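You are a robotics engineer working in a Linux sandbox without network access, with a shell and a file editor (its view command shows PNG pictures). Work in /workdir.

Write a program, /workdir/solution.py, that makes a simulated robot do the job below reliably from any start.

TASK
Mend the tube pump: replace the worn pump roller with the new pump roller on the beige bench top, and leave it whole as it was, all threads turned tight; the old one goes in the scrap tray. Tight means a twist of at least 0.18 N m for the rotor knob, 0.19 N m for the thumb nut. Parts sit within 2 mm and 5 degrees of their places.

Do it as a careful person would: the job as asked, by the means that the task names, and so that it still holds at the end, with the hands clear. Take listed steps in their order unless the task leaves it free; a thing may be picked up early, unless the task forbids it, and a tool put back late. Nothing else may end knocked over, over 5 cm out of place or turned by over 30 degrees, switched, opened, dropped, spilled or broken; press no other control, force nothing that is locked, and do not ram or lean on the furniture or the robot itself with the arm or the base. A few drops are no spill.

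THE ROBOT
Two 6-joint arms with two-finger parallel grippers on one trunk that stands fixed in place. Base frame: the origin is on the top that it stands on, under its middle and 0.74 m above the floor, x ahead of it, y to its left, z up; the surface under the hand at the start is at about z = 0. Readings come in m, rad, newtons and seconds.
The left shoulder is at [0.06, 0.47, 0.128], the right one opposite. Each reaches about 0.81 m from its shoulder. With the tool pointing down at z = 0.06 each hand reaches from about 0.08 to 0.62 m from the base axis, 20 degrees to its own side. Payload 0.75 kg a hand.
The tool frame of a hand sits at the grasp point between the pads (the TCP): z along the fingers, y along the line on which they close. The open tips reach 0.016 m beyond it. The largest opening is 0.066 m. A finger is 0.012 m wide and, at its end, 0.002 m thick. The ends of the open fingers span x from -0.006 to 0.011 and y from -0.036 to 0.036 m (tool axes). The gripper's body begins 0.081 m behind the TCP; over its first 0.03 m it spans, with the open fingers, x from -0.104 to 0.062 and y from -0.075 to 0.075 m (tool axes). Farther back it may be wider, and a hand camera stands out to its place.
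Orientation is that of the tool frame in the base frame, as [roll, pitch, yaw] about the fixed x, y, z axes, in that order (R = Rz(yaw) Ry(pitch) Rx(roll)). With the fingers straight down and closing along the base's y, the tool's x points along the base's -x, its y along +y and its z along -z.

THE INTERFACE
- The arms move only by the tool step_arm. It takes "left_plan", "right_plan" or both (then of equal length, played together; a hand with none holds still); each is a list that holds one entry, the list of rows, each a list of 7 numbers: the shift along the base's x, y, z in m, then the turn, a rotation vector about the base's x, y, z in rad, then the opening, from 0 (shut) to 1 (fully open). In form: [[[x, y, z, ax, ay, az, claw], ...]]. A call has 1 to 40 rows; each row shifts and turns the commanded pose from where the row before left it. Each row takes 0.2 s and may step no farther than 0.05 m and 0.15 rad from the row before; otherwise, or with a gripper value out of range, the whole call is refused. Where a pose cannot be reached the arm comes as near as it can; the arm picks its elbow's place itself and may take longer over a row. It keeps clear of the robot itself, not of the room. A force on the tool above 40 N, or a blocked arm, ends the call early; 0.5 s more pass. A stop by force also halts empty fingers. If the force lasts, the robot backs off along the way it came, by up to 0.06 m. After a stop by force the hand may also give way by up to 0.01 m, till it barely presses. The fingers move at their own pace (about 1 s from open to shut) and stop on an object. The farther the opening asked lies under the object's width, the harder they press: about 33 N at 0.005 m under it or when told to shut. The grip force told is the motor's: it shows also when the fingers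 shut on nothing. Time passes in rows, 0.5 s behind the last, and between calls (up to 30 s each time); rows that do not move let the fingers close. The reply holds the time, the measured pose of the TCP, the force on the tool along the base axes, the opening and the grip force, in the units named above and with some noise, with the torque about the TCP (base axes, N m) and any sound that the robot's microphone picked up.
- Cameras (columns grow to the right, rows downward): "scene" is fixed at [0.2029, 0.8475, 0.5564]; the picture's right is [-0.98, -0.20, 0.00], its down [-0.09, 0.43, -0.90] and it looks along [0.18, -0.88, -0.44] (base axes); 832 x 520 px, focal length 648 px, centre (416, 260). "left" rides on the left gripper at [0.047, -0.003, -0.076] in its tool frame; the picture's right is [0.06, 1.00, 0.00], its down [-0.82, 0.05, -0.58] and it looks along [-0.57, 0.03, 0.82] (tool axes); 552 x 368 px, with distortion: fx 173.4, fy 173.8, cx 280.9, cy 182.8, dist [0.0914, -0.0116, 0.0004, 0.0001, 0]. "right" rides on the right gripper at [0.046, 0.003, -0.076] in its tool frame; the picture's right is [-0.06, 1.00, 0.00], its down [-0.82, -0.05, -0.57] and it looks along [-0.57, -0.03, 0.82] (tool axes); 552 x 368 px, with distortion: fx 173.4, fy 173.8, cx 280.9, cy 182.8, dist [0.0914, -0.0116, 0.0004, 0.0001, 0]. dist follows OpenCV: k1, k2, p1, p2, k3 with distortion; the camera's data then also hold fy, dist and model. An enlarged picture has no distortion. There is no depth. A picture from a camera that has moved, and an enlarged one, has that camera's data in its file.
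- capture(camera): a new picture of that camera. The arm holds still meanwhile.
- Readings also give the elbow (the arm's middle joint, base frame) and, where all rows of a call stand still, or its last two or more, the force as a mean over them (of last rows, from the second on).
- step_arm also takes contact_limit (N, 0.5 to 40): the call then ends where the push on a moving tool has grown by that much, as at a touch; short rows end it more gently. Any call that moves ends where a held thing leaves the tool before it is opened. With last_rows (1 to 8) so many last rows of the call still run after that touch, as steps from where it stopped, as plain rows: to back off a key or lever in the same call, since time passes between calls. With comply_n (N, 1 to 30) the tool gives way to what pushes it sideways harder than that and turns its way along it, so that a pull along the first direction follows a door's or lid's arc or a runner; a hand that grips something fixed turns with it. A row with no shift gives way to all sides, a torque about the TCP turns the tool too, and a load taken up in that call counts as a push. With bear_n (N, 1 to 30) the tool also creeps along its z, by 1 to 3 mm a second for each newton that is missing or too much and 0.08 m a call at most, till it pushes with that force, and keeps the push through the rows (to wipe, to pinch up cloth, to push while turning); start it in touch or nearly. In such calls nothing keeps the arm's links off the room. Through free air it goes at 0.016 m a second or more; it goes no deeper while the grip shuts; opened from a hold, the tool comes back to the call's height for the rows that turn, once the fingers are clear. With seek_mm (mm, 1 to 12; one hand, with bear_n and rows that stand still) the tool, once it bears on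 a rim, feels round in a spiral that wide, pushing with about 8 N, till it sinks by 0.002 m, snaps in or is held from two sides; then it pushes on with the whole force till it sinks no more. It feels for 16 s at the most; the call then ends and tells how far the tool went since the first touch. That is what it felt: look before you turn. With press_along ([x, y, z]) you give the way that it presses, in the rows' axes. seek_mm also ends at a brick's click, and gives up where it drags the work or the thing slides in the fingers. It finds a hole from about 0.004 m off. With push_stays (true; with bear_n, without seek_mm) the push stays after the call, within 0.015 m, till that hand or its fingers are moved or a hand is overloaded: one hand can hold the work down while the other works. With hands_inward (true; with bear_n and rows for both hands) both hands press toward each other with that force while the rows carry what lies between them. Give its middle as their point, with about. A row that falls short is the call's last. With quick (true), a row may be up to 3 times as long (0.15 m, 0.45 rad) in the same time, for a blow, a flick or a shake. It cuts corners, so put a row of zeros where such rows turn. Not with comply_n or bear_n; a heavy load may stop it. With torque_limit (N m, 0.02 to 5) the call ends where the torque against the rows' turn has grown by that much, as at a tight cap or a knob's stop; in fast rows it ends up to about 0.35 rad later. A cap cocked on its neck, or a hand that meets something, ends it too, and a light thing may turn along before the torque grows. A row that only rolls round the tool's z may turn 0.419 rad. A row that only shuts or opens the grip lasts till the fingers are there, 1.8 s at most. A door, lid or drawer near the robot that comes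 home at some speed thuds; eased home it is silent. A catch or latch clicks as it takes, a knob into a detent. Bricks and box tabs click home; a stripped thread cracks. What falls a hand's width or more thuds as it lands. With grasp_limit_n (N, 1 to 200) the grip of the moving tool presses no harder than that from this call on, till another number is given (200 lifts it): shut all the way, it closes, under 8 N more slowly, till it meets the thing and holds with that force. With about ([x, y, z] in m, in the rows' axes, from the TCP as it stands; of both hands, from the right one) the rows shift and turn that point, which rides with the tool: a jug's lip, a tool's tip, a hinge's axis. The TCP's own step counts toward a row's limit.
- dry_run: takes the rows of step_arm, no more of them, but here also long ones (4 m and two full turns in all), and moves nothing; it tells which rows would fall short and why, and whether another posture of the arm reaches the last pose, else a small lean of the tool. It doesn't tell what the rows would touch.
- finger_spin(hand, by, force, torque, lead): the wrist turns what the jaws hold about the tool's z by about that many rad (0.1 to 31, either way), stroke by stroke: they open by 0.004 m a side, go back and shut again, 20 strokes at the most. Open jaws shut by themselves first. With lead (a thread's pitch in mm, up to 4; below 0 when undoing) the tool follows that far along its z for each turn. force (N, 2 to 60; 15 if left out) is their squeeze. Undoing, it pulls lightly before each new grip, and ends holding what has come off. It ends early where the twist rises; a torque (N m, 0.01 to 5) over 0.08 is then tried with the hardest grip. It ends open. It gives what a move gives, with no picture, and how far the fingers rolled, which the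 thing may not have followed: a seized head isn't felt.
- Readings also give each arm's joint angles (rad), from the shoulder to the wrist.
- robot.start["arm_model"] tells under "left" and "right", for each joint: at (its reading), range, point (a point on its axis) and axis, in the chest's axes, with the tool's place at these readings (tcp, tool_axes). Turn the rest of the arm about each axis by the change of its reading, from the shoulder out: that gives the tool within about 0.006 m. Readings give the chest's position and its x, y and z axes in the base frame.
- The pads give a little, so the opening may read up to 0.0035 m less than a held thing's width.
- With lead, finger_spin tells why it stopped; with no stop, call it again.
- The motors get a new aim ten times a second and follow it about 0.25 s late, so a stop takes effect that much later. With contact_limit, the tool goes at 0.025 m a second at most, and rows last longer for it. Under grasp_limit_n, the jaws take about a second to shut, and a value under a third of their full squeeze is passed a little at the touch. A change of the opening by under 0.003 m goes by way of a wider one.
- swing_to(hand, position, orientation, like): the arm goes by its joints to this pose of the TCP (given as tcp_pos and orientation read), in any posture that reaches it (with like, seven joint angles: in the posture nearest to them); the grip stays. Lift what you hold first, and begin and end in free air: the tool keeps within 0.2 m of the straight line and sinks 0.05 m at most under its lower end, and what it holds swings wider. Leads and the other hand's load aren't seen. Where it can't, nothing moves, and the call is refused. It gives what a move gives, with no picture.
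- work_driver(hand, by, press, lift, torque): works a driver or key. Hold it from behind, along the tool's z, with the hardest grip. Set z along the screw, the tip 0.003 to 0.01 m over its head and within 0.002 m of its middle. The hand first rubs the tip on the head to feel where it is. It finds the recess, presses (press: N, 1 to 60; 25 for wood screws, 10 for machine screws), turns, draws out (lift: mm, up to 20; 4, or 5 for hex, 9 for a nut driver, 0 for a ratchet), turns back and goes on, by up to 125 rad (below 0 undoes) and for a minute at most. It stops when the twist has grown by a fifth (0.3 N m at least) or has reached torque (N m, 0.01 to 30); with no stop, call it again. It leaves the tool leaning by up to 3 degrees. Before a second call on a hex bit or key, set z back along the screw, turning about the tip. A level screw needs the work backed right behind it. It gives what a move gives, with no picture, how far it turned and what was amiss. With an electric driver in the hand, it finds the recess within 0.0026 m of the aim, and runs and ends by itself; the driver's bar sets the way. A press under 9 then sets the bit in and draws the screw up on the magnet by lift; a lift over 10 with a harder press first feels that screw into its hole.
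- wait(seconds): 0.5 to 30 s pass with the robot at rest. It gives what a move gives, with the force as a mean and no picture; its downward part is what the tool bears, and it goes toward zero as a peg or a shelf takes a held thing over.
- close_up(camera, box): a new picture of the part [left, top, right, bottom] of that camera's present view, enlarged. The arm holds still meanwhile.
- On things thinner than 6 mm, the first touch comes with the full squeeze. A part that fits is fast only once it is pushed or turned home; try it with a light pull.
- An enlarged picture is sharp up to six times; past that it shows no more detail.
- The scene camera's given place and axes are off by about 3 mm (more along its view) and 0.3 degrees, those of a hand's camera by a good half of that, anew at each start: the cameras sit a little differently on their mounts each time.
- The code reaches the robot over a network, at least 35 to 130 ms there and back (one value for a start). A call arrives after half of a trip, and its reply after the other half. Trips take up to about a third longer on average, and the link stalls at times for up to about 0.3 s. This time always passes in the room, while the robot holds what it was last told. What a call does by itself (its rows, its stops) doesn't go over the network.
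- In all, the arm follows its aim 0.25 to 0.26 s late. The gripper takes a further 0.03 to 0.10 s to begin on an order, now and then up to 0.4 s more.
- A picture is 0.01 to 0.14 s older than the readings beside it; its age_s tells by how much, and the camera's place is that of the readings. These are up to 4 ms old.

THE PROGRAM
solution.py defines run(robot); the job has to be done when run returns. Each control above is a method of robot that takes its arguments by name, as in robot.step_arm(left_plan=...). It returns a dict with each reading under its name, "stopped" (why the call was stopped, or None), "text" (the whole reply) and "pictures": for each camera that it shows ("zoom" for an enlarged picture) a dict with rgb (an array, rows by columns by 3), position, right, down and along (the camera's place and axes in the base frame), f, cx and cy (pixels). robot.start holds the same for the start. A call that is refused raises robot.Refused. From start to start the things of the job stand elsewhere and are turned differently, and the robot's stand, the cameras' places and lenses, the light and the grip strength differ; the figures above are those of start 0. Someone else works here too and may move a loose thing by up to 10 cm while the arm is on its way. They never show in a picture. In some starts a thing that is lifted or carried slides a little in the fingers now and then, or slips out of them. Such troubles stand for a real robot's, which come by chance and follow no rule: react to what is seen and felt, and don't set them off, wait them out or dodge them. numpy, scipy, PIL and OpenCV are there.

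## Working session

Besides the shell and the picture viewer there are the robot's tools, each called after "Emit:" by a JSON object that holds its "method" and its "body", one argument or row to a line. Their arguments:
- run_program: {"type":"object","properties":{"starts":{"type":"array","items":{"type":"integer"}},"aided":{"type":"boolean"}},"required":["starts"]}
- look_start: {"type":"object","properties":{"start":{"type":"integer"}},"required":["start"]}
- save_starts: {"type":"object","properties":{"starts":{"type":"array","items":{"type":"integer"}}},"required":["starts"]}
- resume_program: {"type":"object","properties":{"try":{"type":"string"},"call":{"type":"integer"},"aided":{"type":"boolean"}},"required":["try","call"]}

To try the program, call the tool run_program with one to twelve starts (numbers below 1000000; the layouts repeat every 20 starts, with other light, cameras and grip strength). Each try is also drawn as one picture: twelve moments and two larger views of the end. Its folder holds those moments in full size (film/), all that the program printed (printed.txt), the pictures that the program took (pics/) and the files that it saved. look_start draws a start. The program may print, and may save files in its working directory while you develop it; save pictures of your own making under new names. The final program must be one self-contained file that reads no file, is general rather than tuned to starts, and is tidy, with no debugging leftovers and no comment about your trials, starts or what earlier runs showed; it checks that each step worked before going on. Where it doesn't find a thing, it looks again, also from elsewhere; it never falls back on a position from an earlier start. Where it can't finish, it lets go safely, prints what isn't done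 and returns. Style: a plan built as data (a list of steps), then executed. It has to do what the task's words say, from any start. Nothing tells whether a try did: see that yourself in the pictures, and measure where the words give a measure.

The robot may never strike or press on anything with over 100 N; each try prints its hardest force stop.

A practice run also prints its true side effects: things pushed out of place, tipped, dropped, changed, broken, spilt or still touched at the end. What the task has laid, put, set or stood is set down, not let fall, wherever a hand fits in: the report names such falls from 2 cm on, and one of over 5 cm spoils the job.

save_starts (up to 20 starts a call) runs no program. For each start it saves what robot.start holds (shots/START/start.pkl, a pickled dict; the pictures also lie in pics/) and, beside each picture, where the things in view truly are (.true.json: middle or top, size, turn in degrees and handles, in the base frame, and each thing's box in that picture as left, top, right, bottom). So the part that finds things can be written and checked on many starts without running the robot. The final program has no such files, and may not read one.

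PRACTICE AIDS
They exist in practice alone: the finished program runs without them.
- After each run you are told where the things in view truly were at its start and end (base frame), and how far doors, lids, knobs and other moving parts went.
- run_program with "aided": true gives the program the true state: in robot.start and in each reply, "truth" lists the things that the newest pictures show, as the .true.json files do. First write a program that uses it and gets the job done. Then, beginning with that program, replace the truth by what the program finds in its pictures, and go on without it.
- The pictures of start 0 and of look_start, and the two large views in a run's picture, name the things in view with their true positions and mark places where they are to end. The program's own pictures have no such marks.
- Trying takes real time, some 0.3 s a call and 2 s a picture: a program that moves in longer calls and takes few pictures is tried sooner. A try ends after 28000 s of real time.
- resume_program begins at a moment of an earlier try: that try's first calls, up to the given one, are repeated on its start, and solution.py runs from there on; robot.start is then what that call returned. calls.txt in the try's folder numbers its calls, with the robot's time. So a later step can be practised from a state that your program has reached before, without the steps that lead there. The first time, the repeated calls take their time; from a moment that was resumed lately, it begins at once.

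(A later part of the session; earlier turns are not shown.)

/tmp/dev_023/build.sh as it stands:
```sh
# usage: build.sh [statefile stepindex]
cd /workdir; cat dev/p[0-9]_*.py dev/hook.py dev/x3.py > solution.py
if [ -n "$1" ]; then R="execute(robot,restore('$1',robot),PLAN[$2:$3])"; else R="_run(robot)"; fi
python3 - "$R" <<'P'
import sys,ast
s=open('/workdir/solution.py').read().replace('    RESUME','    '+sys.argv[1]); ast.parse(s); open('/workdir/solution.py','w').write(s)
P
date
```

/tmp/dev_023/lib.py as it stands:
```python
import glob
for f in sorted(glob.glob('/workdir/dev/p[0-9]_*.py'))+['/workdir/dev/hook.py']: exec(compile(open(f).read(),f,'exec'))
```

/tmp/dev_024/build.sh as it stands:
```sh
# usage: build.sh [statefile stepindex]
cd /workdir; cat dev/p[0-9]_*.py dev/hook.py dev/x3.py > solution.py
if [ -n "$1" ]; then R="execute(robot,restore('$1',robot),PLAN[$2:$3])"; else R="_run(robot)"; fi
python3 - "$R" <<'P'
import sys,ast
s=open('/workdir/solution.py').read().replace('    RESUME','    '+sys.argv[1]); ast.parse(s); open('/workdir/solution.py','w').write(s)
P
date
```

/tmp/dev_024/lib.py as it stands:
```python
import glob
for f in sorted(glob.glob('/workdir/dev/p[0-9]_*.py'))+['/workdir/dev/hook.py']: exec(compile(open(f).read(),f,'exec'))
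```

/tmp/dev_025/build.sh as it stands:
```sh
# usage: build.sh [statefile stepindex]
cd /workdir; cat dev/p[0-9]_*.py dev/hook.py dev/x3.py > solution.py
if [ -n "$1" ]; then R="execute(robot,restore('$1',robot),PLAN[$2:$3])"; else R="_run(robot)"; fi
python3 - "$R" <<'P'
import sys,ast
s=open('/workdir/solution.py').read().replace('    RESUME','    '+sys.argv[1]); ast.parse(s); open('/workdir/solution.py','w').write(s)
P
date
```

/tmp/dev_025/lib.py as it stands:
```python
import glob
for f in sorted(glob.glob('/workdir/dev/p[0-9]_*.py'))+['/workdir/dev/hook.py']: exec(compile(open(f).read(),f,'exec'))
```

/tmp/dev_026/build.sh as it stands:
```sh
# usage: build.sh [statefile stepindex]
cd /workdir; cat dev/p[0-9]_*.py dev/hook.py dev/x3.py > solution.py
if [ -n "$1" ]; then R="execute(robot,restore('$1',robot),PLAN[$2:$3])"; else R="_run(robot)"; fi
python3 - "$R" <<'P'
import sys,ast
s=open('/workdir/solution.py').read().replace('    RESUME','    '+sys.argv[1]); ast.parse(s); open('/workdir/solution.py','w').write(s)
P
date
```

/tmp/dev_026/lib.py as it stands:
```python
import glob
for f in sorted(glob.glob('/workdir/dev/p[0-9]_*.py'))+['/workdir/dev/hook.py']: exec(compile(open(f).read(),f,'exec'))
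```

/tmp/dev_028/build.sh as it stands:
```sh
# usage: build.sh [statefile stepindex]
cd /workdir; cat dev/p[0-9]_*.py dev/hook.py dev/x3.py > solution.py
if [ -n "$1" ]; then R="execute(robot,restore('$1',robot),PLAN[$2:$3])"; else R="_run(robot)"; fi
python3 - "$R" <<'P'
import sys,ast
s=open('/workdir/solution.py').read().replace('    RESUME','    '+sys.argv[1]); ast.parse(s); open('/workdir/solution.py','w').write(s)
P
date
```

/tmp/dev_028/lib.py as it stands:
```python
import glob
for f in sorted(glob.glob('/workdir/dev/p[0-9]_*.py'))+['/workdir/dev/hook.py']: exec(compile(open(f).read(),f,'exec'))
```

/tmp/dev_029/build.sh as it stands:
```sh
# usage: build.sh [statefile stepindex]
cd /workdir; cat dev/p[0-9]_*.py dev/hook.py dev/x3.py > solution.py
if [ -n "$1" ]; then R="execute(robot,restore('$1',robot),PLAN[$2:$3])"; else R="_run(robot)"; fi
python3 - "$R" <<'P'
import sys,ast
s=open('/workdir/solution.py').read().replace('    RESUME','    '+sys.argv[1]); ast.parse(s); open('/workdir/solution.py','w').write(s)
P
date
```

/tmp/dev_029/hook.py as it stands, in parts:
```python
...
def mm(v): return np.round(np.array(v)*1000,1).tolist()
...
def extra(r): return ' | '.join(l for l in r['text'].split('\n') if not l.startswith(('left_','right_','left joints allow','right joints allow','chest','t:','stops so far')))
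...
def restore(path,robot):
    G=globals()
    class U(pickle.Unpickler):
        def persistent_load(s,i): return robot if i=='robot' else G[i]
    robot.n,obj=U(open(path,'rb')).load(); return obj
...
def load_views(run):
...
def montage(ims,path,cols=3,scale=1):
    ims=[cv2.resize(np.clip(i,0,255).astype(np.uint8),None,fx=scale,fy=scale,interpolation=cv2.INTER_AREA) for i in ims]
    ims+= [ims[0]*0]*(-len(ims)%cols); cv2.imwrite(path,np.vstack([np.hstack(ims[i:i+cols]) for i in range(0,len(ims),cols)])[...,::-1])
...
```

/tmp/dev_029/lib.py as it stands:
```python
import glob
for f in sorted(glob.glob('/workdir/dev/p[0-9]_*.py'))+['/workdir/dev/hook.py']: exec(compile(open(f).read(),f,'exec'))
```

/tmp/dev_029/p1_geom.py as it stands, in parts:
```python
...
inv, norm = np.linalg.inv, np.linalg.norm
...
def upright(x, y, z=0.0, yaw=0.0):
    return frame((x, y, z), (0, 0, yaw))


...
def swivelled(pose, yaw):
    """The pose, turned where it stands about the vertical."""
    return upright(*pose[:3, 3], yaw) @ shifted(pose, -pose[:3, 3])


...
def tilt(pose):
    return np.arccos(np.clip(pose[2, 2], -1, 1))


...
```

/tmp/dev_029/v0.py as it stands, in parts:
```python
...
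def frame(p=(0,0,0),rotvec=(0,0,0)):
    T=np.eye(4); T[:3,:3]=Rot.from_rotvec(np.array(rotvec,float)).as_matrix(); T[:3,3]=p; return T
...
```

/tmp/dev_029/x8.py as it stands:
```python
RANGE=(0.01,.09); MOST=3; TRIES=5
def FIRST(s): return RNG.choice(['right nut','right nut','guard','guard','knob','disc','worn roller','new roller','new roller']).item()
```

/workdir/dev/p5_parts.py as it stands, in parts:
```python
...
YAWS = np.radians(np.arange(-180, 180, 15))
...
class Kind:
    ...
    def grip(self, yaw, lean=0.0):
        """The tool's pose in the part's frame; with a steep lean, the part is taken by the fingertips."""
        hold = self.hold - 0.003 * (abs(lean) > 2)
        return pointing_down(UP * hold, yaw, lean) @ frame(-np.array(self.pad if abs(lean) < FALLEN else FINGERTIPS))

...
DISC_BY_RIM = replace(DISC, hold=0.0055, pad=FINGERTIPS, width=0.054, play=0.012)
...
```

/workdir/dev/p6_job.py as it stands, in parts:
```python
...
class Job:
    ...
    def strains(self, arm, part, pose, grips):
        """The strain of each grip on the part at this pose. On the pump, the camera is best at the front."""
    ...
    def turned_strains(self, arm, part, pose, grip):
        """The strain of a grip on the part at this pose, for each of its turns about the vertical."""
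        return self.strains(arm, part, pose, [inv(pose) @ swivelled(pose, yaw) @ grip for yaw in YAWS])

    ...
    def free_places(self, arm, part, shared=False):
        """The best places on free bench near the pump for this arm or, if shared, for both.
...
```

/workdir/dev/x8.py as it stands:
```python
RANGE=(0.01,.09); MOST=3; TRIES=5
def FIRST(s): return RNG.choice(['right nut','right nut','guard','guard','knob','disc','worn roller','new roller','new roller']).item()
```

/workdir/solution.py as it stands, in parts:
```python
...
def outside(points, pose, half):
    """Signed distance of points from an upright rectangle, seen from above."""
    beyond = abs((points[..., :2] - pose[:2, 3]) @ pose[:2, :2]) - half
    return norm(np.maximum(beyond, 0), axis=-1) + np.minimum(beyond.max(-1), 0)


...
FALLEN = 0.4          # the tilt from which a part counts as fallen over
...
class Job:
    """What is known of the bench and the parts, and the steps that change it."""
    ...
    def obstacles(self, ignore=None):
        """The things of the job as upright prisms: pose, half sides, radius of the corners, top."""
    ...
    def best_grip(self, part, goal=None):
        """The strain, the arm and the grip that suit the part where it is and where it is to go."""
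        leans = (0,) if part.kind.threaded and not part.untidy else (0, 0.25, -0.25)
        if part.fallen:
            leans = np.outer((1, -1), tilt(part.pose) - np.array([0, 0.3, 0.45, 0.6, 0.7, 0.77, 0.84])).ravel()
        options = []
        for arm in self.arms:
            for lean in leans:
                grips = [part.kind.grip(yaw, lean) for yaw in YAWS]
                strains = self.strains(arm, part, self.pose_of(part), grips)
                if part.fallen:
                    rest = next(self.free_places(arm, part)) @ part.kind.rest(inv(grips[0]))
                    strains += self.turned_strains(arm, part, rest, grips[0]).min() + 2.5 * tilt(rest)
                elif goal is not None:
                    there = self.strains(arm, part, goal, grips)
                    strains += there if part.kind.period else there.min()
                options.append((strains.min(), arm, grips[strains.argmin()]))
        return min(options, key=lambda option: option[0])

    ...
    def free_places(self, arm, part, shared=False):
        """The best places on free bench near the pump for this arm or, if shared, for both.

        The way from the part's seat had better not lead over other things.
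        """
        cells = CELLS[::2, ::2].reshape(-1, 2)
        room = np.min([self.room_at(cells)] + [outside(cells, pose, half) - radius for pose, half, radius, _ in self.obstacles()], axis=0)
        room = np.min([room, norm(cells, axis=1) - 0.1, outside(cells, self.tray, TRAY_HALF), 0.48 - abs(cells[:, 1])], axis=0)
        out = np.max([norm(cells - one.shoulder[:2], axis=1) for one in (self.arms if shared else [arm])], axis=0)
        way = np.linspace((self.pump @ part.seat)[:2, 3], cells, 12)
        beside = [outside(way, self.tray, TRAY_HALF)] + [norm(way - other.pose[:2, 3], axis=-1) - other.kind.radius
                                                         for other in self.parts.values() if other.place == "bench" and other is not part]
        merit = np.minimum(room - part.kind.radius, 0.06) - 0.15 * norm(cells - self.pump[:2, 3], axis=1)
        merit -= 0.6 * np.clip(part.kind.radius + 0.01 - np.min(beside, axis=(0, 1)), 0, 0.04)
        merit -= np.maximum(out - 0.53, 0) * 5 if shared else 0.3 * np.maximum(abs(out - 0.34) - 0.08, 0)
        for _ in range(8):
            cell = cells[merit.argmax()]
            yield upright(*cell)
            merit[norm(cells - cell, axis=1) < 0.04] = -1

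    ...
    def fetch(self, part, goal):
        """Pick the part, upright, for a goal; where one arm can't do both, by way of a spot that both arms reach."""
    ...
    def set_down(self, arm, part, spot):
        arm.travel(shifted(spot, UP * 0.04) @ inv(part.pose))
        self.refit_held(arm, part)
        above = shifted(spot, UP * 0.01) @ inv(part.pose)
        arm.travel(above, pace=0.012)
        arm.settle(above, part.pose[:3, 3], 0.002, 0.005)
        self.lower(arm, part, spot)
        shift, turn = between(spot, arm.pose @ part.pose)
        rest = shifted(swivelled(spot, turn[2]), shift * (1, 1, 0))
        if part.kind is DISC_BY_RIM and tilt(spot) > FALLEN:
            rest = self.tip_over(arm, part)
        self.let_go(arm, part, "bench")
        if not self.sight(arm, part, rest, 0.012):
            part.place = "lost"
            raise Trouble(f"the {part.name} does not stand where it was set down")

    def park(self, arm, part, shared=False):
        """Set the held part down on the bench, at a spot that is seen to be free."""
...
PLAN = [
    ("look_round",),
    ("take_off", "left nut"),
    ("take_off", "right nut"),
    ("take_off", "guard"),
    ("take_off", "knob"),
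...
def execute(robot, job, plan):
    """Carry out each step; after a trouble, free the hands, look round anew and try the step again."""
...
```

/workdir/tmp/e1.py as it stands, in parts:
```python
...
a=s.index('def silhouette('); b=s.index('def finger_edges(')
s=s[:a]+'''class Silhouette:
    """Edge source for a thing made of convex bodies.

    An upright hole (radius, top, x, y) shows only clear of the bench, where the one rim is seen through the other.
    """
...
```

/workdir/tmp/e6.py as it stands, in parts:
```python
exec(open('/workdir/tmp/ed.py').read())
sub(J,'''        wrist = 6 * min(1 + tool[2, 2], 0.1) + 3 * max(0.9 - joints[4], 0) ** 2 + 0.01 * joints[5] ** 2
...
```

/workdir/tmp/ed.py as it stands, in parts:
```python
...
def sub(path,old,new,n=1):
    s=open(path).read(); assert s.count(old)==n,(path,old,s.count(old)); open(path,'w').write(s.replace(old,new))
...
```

View /workdir/runs/030_start240/film.png

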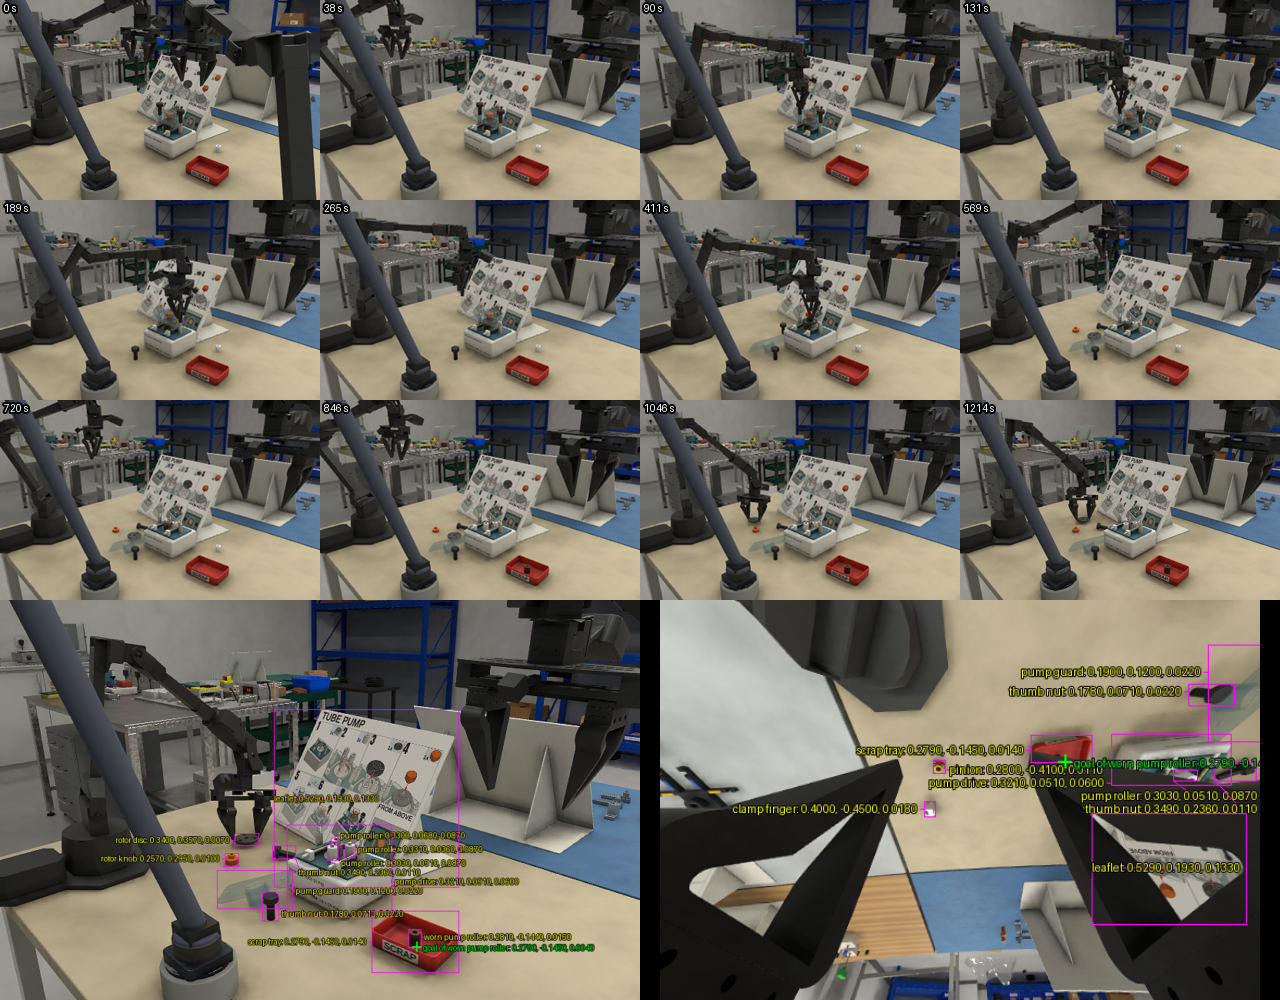

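```bash
cd /workdir; grep -v "^      v[0-9]* fit_resting 0\.[0-7]" runs/030_start240/trace.txt | cut -c1-400 | sed -n '/===== put_on disc/,$p' | head -70; grep -n "guard" runs/029_start240/trace.txt | cut -c1-200 | head -30
```

```text
===== put_on disc
[537-537 t823] best_grip(disc) 5.5572 left [-2.4, 8.9, -5.7] tilt [8.4, -31.3] yaw -75.0
      v42 fit_resting 1.00/162 moved [-1.3, 1.5, -1.5] [0.0, -0.1, -0.2]
[540-541 t854] sight(left disc) True F[1.0, -0.0, 2.0] gap 65.9
      v43 fit_held 0.95/249 moved [1.2, -0.8, 0.3] [0.3, 0.1, -1.0]
      v43 fit_held 0.95/249 moved [0.0, 0.0, 0.0] [0.0, -0.0, -1.0]
[537-548 t862] pick(disc) left
[548-548 t862] parking_spot(left disc) [312.0, 384.0, 13.0] tilt [0.0, 0.0] yaw -164.1 F[0.0, 0.0, -2.0] gap 52.8
      clutter 0
      v45 fit_held 0.96/244 moved [0.1, -0.2, 4.2] [-1.3, -0.3, -0.1]
      v45 fit_held 0.96/245 moved [0.0, -0.0, -0.0] [-0.0, -0.0, 0.0]
[553-558 t874] lower(left disc) -0.0015 F[-3.0, 1.0, 10.0] gap 52.8
[558-560 t878] tip_over(left disc) [290.4, 400.2, 0.0] tilt [0.0, 0.0] yaw 0.0 F[-2.0, -2.0, 38.0] gap 53.2
   ! 562 stopped in row 1 (left hand): the force on the tool passed its limit at 48 N (the readings are from after the stop); the commanded pose is now the measured one stopped in row 1 (left hand): the force on the tool passed its limit at 48 N (the readings are from after the stop); the commanded pose is now the measured one
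[550-562 t880] set_down(left disc) RAISED Trouble the left arm stopped: stopped in row 1 (left hand): the force on the tool passed its limit at 48 N (the readings are from after the stop); the commanded pose is now the measured one F[1.0, 0.0, 0.0] gap 58.5
[537-562 t880] stand_up(disc) RAISED Trouble the left arm stopped: stopped in row 1 (left hand): the force on the tool passed its limit at 48 N (the readings are from after the stop); the commanded pose is now the measured one
Trouble: the left arm stopped: stopped in row 1 (left hand): the force on the tool passed its limit at 48 N (the readings are from after the stop); the commanded pose is now the measured one
[562-564 t886] free_hands() 
===== look_round
      v46 calibrate_mount 0.93/89 moved [-0.1, 0.0, 0.1] [-0.0, -0.0, 0.0]
      v59 fit_resting 1.00/53 moved [1.2, -2.0, 0.1] [0.1, -0.0, -0.0]
[596-597 t941] sight(left left nut) True F[0.0, 2.0, -2.0] gap 65.3
[594-597 t941] find(left nut) 
      v60 fit_resting 0.96/66 moved [3.7, -4.8, -0.2] [0.0, 0.0, 36.5]
      v60 fit_resting 0.96/66 moved [3.7, -4.8, -0.2] [0.0, 0.0, 6.7]
      v60 fit_resting 0.96/66 moved [3.7, -4.8, -0.2] [0.0, 0.0, -23.2]
[598-599 t944] sight(left right nut) True F[1.0, -1.0, -0.0] gap 65.3
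[597-599 t944] find(right nut) 
[600-601 t947] sight(left guard) False F[-0.0, 0.0, 0.0] gap 65.3
[602-603 t949] sight(left guard) False F[-1.0, 2.0, -2.0] gap 65.3
[604-605 t951] sight(left guard) False F[1.0, -2.0, 1.0] gap 65.3
[606-607 t952] sight(left guard) False F[1.0, -1.0, 1.0] gap 65.3
      v65 fit_pump 0.85/128 moved [2.5, 1.0, 0.8] [0.0, -0.2, 0.2]
      v66 fit_pump 0.87/75 moved [2.8, 0.4, -0.2] [-0.0, -0.1, 0.1]
      v67 fit_pump 0.87/90 moved [2.3, 0.0, 0.3] [-0.0, 0.1, 0.1]
      v68 fit_pump 0.83/79 moved [0.8, 0.4, 0.5] [-0.0, 0.1, 0.1]
      climb 0.71 [191.1, 130.3, 50.5]
      v68 search 0.90/533 moved [-0.8, 1.1, -0.6] [-1.5, 3.8, -0.2]
[607-615 t965] search(guard) True
SEARCHED guard views 69 True astray [-80.2, -131.9, 49.0] 18.0
[599-615 t965] find(guard) 
      v69 fit_resting 0.96/53 moved [0.1, 4.9, -0.6] [-0.0, -0.0, -0.0]
      v69 fit_resting 0.96/53 moved [0.8, -0.6, -0.6] [-0.0, -0.0, -0.0]
      v69 fit_resting 0.94/51 moved [0.6, -0.4, 0.0] [0.0, -0.0, -0.8]
[616-617 t994] sight(left knob) True F[1.0, -0.0, 1.0] gap 65.3
[615-617 t994] find(knob) 
      v70 fit_resting 0.96/86 moved [1.9, -0.1, 2.3] [-0.0, -0.1, -0.0]
[618-619 t997] sight(left disc) True F[1.0, 1.0, 1.0] gap 65.3
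[617-619 t997] find(disc) 
[564-619 t997] look_round() 
STATE look_round_ call 619
===== put_on disc
[619-619 t997] best_grip(disc) 0.2005 left [0.0, 3.0, 21.0] tilt [0.0, 0.0] yaw -90.0
[619-619 t997] best_grip(disc) 0.2005 left [0.0, 3.0, 21.0] tilt [0.0, 0.0] yaw -90.0
      v71 fit_resting 1.00/140 moved [-1.8, -0.1, 4.9] [-0.0, -0.0, -0.5]
      v71 fit_resting 1.00/139 moved [1.2, -0.3, 7.0] [-0.0, -0.1, -0.8]
      v71 fit_resting 1.00/139 moved [1.2, -0.3, 7.0] [-0.0, -0.1, -0.9]
      v71 fit_resting 1.00/139 moved [1.2, -0.3, 7.0] [-0.0, -0.1, -1.2]
      v71 fit_resting 1.00/139 moved [1.2, -0.3, 7.0] [-0.0, -0.1, -1.2]
      v71 fit_resting 1.00/139 moved [1.2, -0.3, 7.0] [-0.0, -0.1, -1.2]
      v71 fit_resting 1.00/139 moved [1.2, -0.3, 7.0] [-0.0, -0.1, -0.7]
      v71 fit_resting 1.00/139 moved [1.2, -0.3, 7.0] [-0.0, -0.1, -1.3]
      v71 fit_resting 1.00/139 moved [1.2, -0.3, 7.0] [-0.0, -0.1, -1.2]
      v71 fit_resting 1.00/139 moved [1.2, -0.3, 7.0] [-0.0, -0.1, -1.3]
      v71 fit_resting 1.00/140 moved [1.4, -0.3, -0.3] [0.0, 0.1, 0.9]
[621-622 t1003] sight(left disc) True F[-0.0, -0.0, 1.0] gap 42.2
[619-622 t1003] pick(disc) RAISED Moved 
[622-622 t1003] best_grip(disc) 8.0201 left [-2.6, -1.5, -9.5] tilt [0.1, 0.0] yaw 30.0
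      v72 fit_resting 1.00/159 moved [-0.3, -0.7, 0.3] [0.0, 0.2, 0.1]
[624-625 t1028] sight(left disc) True F[0.0, 0.0, 1.0] gap 66.1
81:===== take_off guard
82:[180-180 t276] best_grip(guard) 0.1180 left [0.0, 3.0, 27.0] tilt [0.0, 0.0] yaw -90.0
93:[180-191 t289] pick(guard) left
94:[191-191 t289] parking_spot(left guard) [176.0, 232.0, 0.0] tilt [0.0, 0.0] yaw -155.0 F[-0.0, -0.0, -3.0] gap 40.9
95:DROP guard leaving at [-38.4, -31.1, 187.3]
96:Trouble: staged drop of the guard
101:LANDED guard [([-123.4, -153.7, 17.0], 0, 33)] views 55
133:[233-234 t362] sight(left guard) True F[1.0, -1.0, 2.0] gap 65.9
134:[232-234 t362] find(guard) 
140:===== take_off guard
141:STATE take_off_guard call 237
213:[335-336 t535] sight(left guard) True F[-1.0, 1.0, -2.0] gap 66.1
214:[334-336 t535] find(guard) 
322:[394-395 t631] sight(left guard) True F[0.0, 0.0, 1.0] gap 66.0
323:[393-395 t631] find(guard) 
497:[523-524 t813] sight(left guard) True F[-1.0, 1.0, -1.0] gap 66.0
498:[522-524 t813] find(guard) 
```

```bash
cd /workdir; cat > tmp/u2.py <<'E'
exec(open('/workdir/dev/lib.py').read())
class R: n=0
job=restore('runs/030_start240/state_look_round_.pkl',R)
part=job.parts['disc']; part.kind=DISC_BY_RIM; part.place='bench'
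for xy in ((.278,.176),(.312,.384),(.2,.3),(.4,.3),(.3,-.3),(.18,-.05),(.4,-.25)):
    part.pose=upright(*xy,.013)@frame(turn=(0,np.pi,0))
    arm=min(job.arms,key=lambda a:norm(a.shoulder[:2]-xy))
    print(xy,arm.side,'free',mm(next(job.free_places(arm,part))[:2,3]))
    for lean in np.outer((1,-1),np.pi-np.array([.6,.7,.77,.84,.95])).ravel():
        grips=[part.kind.grip(y,lean) for y in YAWS]
        s=job.strains(arm,part,part.pose,grips)
        rest=next(job.free_places(arm,part))@part.kind.rest(inv(grips[0]))
        t=job.turned_strains(arm,part,rest,grips[0])
        tool=swivelled(rest,YAWS[t.argmin()])@grips[0]
        print('   lean',round(lean,2),'pick',round(s.min(),2),'rest tilt',round(tilt(rest),2),round(t.min(),2),'hand lean',round(np.pi-tilt(tool),2),'cam down' if tool[2,0]<0 else 'rear down')
E
python3 tmp/u2.py
```

```text
(0.278, 0.176) left free [312.0, 384.0]
   lean 2.54 pick 0.92 rest tilt 3.14 0.67 hand lean 0.6 rear down
   lean 2.44 pick 0.96 rest tilt 1.57 0.72 hand lean 0.87 cam down
   lean 2.37 pick 2.18 rest tilt 1.57 0.72 hand lean 0.8 cam down
   lean 2.3 pick 64.26 rest tilt 1.57 0.71 hand lean 0.73 cam down
   lean 2.19 pick 390.73 rest tilt 1.57 0.71 hand lean 0.62 cam down
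   lean -2.54 pick 1.13 rest tilt 3.14 0.71 hand lean 0.6 cam down
   lean -2.44 pick 1.62 rest tilt 1.57 1.65 hand lean 0.87 rear down
   lean -2.37 pick 3.64 rest tilt 1.57 0.67 hand lean 0.8 rear down
   lean -2.3 pick 7.71 rest tilt 1.57 0.67 hand lean 0.73 rear down
   lean -2.19 pick 9.15 rest tilt 1.57 0.67 hand lean 0.62 rear down
(0.312, 0.384) left free [56.0, 208.0]
   lean 2.54 pick 0.67 rest tilt 3.14 21.2 hand lean 0.6 rear down
   lean 2.44 pick 0.67 rest tilt 1.57 16.56 hand lean 0.87 cam down
   lean 2.37 pick 1.72 rest tilt 1.57 13.12 hand lean 0.8 cam down
   lean 2.3 pick 63.51 rest tilt 1.57 8.5 hand lean 0.73 cam down
   lean 2.19 pick 389.6 rest tilt 1.57 3.4 hand lean 0.62 cam down
   lean -2.54 pick 0.71 rest tilt 3.14 3.96 hand lean 0.6 cam down
   lean -2.44 pick 0.71 rest tilt 1.57 29.63 hand lean 0.87 rear down
   lean -2.37 pick 0.72 rest tilt 1.57 26.63 hand lean 0.8 rear down
   lean -2.3 pick 0.72 rest tilt 1.57 23.8 hand lean 0.73 rear down
   lean -2.19 pick 4.31 rest tilt 1.57 9.23 hand lean 0.62 rear down
(0.2, 0.3) left free [312.0, 384.0]
   lean 2.54 pick 0.7 rest tilt 3.14 0.67 hand lean 0.6 rear down
   lean 2.44 pick 0.82 rest tilt 1.57 0.72 hand lean 0.87 cam down
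   lean 2.37 pick 2.02 rest tilt 1.57 0.72 hand lean 0.8 cam down
   lean 2.3 pick 63.81 rest tilt 1.57 0.71 hand lean 0.73 cam down
   lean 2.19 pick 389.92 rest tilt 1.57 0.71 hand lean 0.62 cam down
   lean -2.54 pick 0.73 rest tilt 3.14 0.71 hand lean 0.6 cam down
   lean -2.44 pick 0.75 rest tilt 1.57 1.65 hand lean 0.87 rear down
   lean -2.37 pick 0.88 rest tilt 1.57 0.67 hand lean 0.8 rear down
   lean -2.3 pick 1.06 rest tilt 1.57 0.67 hand lean 0.73 rear down
   lean -2.19 pick 5.06 rest tilt 1.57 0.67 hand lean 0.62 rear down
(0.4, 0.3) left free [312.0, 384.0]
   lean 2.54 pick 0.85 rest tilt 3.14 0.67 hand lean 0.6 rear down
   lean 2.44 pick 0.78 rest tilt 1.57 0.72 hand lean 0.87 cam down
   lean 2.37 pick 1.78 rest tilt 1.57 0.72 hand lean 0.8 cam down
   lean 2.3 pick 63.53 rest tilt 1.57 0.71 hand lean 0.73 cam down
   lean 2.19 pick 389.6 rest tilt 1.57 0.71 hand lean 0.62 cam down
   lean -2.54 pick 0.82 rest tilt 3.14 0.71 hand lean 0.6 cam down
   lean -2.44 pick 0.83 rest tilt 1.57 1.65 hand lean 0.87 rear down
   lean -2.37 pick 0.79 rest tilt 1.57 0.67 hand lean 0.8 rear down
   lean -2.3 pick 0.75 rest tilt 1.57 0.67 hand lean 0.73 rear down
   lean -2.19 pick 4.31 rest tilt 1.57 0.67 hand lean 0.62 rear down
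(0.3, -0.3) right free [152.0, -112.0]
   lean 2.54 pick 0.66 rest tilt 3.14 0.86 hand lean 0.6 rear down
   lean 2.44 pick 0.67 rest tilt 1.57 0.77 hand lean 0.87 cam down
   lean 2.37 pick 1.73 rest tilt 1.57 0.73 hand lean 0.8 cam down
   lean 2.3 pick 63.52 rest tilt 1.57 0.71 hand lean 0.73 cam down
   lean 2.19 pick 389.61 rest tilt 1.57 0.71 hand lean 0.62 cam down
   lean -2.54 pick 0.7 rest tilt 3.14 0.71 hand lean 0.6 cam down
   lean -2.44 pick 0.71 rest tilt 1.57 1.87 hand lean 0.87 rear down
   lean -2.37 pick 0.72 rest tilt 1.57 0.78 hand lean 0.8 rear down
   lean -2.3 pick 0.75 rest tilt 1.57 0.74 hand lean 0.73 rear down
   lean -2.19 pick 4.33 rest tilt 1.57 0.68 hand lean 0.62 rear down
(0.18, -0.05) right free [128.0, -152.0]
   lean 2.54 pick 0.82 rest tilt 3.14 0.69 hand lean 0.6 rear down
   lean 2.44 pick 0.79 rest tilt 1.57 0.71 hand lean 0.87 cam down
   lean 2.37 pick 1.9 rest tilt 1.57 0.71 hand lean 0.8 cam down
   lean 2.3 pick 63.67 rest tilt 1.57 0.71 hand lean 0.73 cam down
   lean 2.19 pick 390.0 rest tilt 1.57 0.7 hand lean 0.62 cam down
   lean -2.54 pick 0.83 rest tilt 3.14 0.71 hand lean 0.6 cam down
   lean -2.44 pick 0.81 rest tilt 1.57 1.64 hand lean 0.87 rear down
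   lean -2.37 pick 0.78 rest tilt 1.57 0.66 hand lean 0.8 rear down
   lean -2.3 pick 0.76 rest tilt 1.57 0.66 hand lean 0.73 rear down
   lean -2.19 pick 4.42 rest tilt 1.57 0.67 hand lean 0.62 rear down
(0.4, -0.25) right free [152.0, -112.0]
   lean 2.54 pick 0.69 rest tilt 3.14 0.86 hand lean 0.6 rear down
   lean 2.44 pick 0.69 rest tilt 1.57 0.77 hand lean 0.87 cam down
   lean 2.37 pick 1.74 rest tilt 1.57 0.73 hand lean 0.8 cam down
   lean 2.3 pick 63.53 rest tilt 1.57 0.71 hand lean 0.73 cam down
   lean 2.19 pick 389.6 rest tilt 1.57 0.71 hand lean 0.62 cam down
   lean -2.54 pick 0.72 rest tilt 3.14 0.71 hand lean 0.6 cam down
   lean -2.44 pick 0.71 rest tilt 1.57 1.87 hand lean 0.87 rear down
   lean -2.37 pick 0.72 rest tilt 1.57 0.78 hand lean 0.8 rear down
   lean -2.3 pick 0.73 rest tilt 1.57 0.74 hand lean 0.73 rear down
   lean -2.19 pick 4.31 rest tilt 1.57 0.68 hand lean 0.62 rear down
```

```bash
cd /workdir; python3 - <<'E'
exec(open('/workdir/tmp/ed.py').read())
sub(J,"[0, 0.3, 0.45, 0.6, 0.7, 0.77, 0.84]","[0, 0.3, 0.45, 0.65, 0.71, 0.77, 0.84]")
sub(J,"[outside(cells, pose, half) - radius for pose, half, radius, _ in self.obstacles()], axis=0)","[outside(cells, pose, half) - radius for pose, half, radius, _ in self.obstacles(part)], axis=0)")
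sub(J,"if part.kind is DISC_BY_RIM and tilt(spot) > FALLEN:","if part.kind is DISC_BY_RIM and abs(spot[2, 2]) < 0.5:")
E
sh dev/build.sh /workdir/runs/029_start240/state_landed3.pkl 8 9; python3 - <<'E'
s=open('/workdir/solution.py').read()
s=s.replace("    execute(robot,restore('/workdir/runs/029_start240/state_landed3.pkl',robot),PLAN[8:9])","    job=restore('/workdir/runs/029_start240/state_landed3.pkl',robot); job.parts['guard'].place='tray'; Job.flip=lambda s: s.park(s.fetch(s.parts['disc'],s.pump@s.parts['disc'].seat),s.parts['disc']); execute(robot,job,[('flip',)])")
open('/workdir/solution.py','w').write(s)
E
tail -3 solution.py
```

```text
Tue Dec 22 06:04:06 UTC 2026
def body(robot):
    job=restore('/workdir/runs/029_start240/state_landed3.pkl',robot); job.parts['guard'].place='tray'; Job.flip=lambda s: s.park(s.fetch(s.parts['disc'],s.pump@s.parts['disc'].seat),s.parts['disc']); execute(robot,job,[('flip',)])
def run(robot): dev_run(robot,body); summary()
```

Emit:
{"method": "resume_program", "body": {
  "try": "029_start240",
  "call": 388,
  "aided": true
}}

```text
start 240: the program ran to its end; ended at 799 s after 103 calls; force stops 0; side effects: none; picture: runs/031_start240/film.png
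truly, at the start (base frame, m): pump roller middle [0.416, -0.091, 0.011], turned 25.0 degrees; pump roller middle [0.329, 0.034, 0.087], turned -90.0 degrees; rotor disc middle [0.32, 0.05, 0.105], turned -90.0 degrees; pump guard middle [0.32, 0.05, 0.124], turned -90.0 degrees; rotor knob middle [0.32, 0.05, 0.122], turned -90.0 degrees; thumb nut middle [0.32, 0.1, 0.134], turned -90.0 degrees; thumb nut middle [0.32, 0.0, 0.134], turned -90.0 degrees; worn pump roller middle [0.302, 0.05, 0.087], turned -90.0 degrees; pump scrap top [0.279, -0.145, 0.004], turned -84.0 degrees; scrap tray middle [0.279, -0.145, 0.014], turned -84.0 degrees; pump drive middle [0.32, 0.05, 0.06], turned -90.0 degrees; leaflet middle [0.529, 0.193, 0.133], turned -99.0 degrees; pinion middle [0.28, -0.41, 0.011], turned -88.0 degrees
truly, at the end (base frame, m): pump roller middle [0.416, -0.091, 0.011], turned 25.0 degrees; pump roller middle [0.331, 0.036, 0.087], turned -89.0 degrees; pump roller middle [0.33, 0.068, 0.087], turned -89.0 degrees; rotor disc middle [0.071, 0.194, 0.007], turned 48.0 degrees; pump guard middle [0.191, 0.12, 0.022], turned -46.0 degrees; rotor knob middle [0.257, 0.295, 0.01], turned -15.0 degrees; thumb nut middle [0.178, 0.071, 0.022], turned -149.0 degrees; thumb nut middle [0.349, 0.236, 0.011], turned 2.0 degrees; worn pump roller middle [0.303, 0.051, 0.087], turned -89.0 degrees; pump scrap top [0.279, -0.145, 0.004], turned -84.0 degrees; pump drive middle [0.321, 0.051, 0.06], turned -89.0 degrees; pinion middle [0.28, -0.41, 0.011], turned -88.0 degrees; scrap tray middle [0.279, -0.145, 0.014], turned -84.0 degrees; clamp finger middle [0.4, -0.45, 0.018], turned -96.0 degrees; leaflet middle [0.529, 0.193, 0.133], turned -99.0 degrees
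calls | 491 | t | 799 | Trouble: the disc was not found within reach | The pump is mended.
```

```bash
cd /workdir; grep -v "^      v[0-9]* fit_resting 0\.[0-7]" runs/031_start240/trace.txt | cut -c1-200 | sed -n '/STATE look_round/,$p' | head -60; python3 - <<'E'
exec(open('/workdir/dev/lib.py').read())
log=pickle.load(open('runs/031_start240/log.pkl','rb'))
for n,name,k,r in log:
    if 448<=n<=466: print(n,name,len(k.get('left_plan',[[]])[0]),np.round(r['left_tcp_pos'],4),r['left_ft_force'],r['left_finger_gap'],[ (t['tilt'],mm(t['centre'])) for t in r.get('truth',[]) if 'disc' in t['name']], extra(r)[:100])
vs=load_views('runs/031_start240'); print(len(vs)); montage([v.rgb for v in vs[-9:]],'tmp/a.png',3,.8)
E
```

```text
STATE look_round_ call 431
[431-431 t685] best_grip(disc) 6.6859 left [0.0, 6.2, -8.2] tilt [-0.0, -39.9] yaw 90.0
[434-435 t717] sight(left disc) True F[0.0, -0.0, 0.0] gap 65.9
      v19 fit_held 0.95/167 moved [-1.0, -1.2, -0.7] [-0.5, -0.3, 0.1]
      v19 fit_held 0.95/167 moved [0.0, 0.0, -0.0] [-0.0, -0.0, 0.5]
[431-448 t731] pick(disc) left
[448-448 t731] parking_spot(left disc) [312.0, 384.0, 27.0] tilt [28.6, 49.6] yaw 150.0 F[-0.0, 0.0, -2.0] gap 52.8
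      clutter 0
      v21 fit_held 0.99/176 moved [-0.0, -0.0, 0.0] [-0.0, 0.0, 0.5]
      v21 fit_held 0.99/176 moved [0.0, -0.0, 0.0] [0.0, -0.0, 0.2]
[453-457 t748] lower(left disc) 0.0005 F[-3.0, -1.0, 6.0] gap 52.8
[457-459 t752] tip_over(left disc) [301.1, 367.3, 0.0] tilt [0.0, 0.0] yaw 0.0 F[1.0, -1.0, 2.0] gap 53.6
      v22 fit_resting 1.00/153 moved [-2.2, 1.4, 0.6] [-0.0, 0.0, -0.3]
[461-462 t754] sight(left disc) True F[-1.0, -1.0, -2.0] gap 66.1
[450-462 t754] set_down(left disc)  F[-1.0, -1.0, -2.0] gap 66.1
[431-462 t754] stand_up(disc) 
[462-462 t754] best_grip(disc) 0.2393 left [0.8, 2.9, 21.0] tilt [0.0, 0.0] yaw -105.0
[462-462 t754] best_grip(disc) 0.2393 left [0.8, 2.9, 21.0] tilt [0.0, 0.0] yaw -105.0
      v23 fit_resting 1.00/135 moved [0.6, 1.6, -0.1] [-0.0, 0.0, -0.1]
[464-465 t771] sight(left disc) True F[1.0, -1.0, 1.0] gap 42.0
      v24 fit_resting 1.00/155 moved [-0.9, -0.4, -0.3] [0.0, 0.0, 1.0]
[466-467 t773] sight(left disc) True F[0.0, 0.0, 1.0] gap 42.0
      v25 fit_held 0.76/125 moved [-0.5, 2.1, -0.4] [0.5, -0.2, -2.5]
      v25 fit_held 0.84/135 moved [-0.4, 2.2, 0.6] [-2.6, 0.2, -2.7]
      v25 fit_held 0.84/136 moved [-0.6, 1.6, 0.3] [-7.8, 1.4, -2.6]
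      v25 fit_held 0.84/134 moved [-0.3, 2.8, 0.9] [2.5, -1.0, -2.8]
      v25 fit_held 0.83/135 moved [-0.8, 0.8, 0.1] [-12.7, 2.8, -2.4]
      v25 fit_held 0.80/128 moved [-0.1, 3.4, 1.3] [7.7, -2.1, -2.9]
      v25 fit_held 0.83/134 moved [-0.4, 2.3, 0.6] [-2.6, 0.4, -6.8]
      v25 fit_held 0.84/134 moved [-0.5, 2.2, 0.6] [-2.6, -0.0, 1.6]
      v25 fit_held 0.84/136 moved [0.0, -0.1, 0.3] [-0.6, 0.0, 2.7]
[462-477 t783] pick(disc) left
[477-477 t783] parking_spot(left disc) [72.0, 200.0, 0.0] tilt [0.0, 0.0] yaw -69.2 F[-1.0, -0.0, -2.0] gap 20.5
      clutter 0
      v27 fit_held 0.93/157 moved [-0.1, -0.0, -1.1] [3.3, -0.5, 0.3]
      v27 fit_held 0.93/158 moved [0.0, 0.0, -0.1] [0.2, 0.0, 1.0]
[482-487 t796] lower(left disc) 0.0000 F[1.0, 5.0, 19.0] gap 20.5
      v28 fit_resting 0.95/135 moved [0.5, -3.7, 0.9] [-0.1, -0.0, -0.6]
[490-491 t799] sight(left disc) True F[-1.0, -1.0, -1.0] gap 41.6
[479-491 t799] set_down(left disc)  F[-1.0, -1.0, -1.0] gap 41.6
The pump is mended.Traceback (most recent call last):
  File "<stdin>", line 4, in <module>
KeyError: 'left_tcp_pos'
```

View /workdir/tmp/a.png

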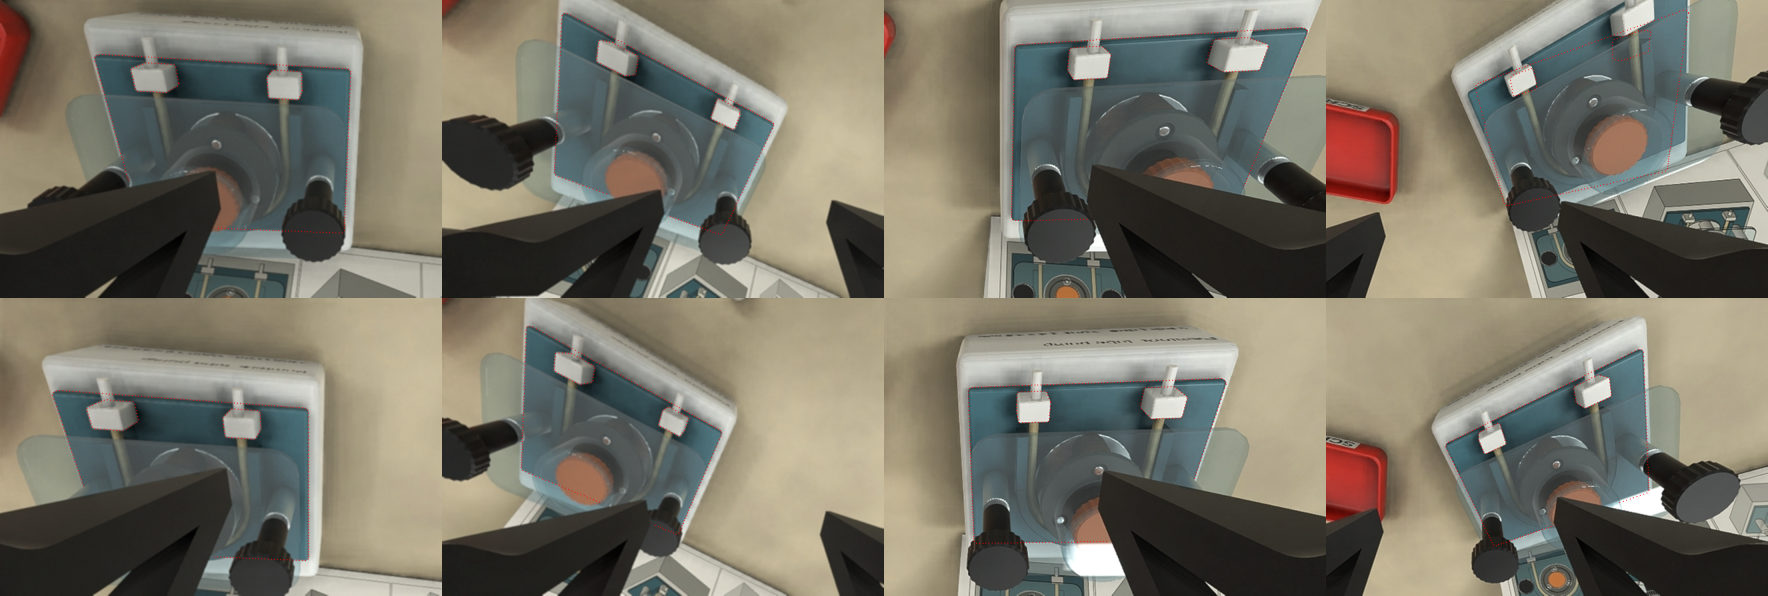

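```bash
cd /workdir; sh dev/build.sh; cat dev/x7.py dev/x8.py >> solution.py; python3 -c "
import ast;s=open('/workdir/solution.py').read();ast.parse(s);exec(s);print('ok')"; cp -r dev /tmp/dev_032
```

```text
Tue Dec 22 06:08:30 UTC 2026
ok
```

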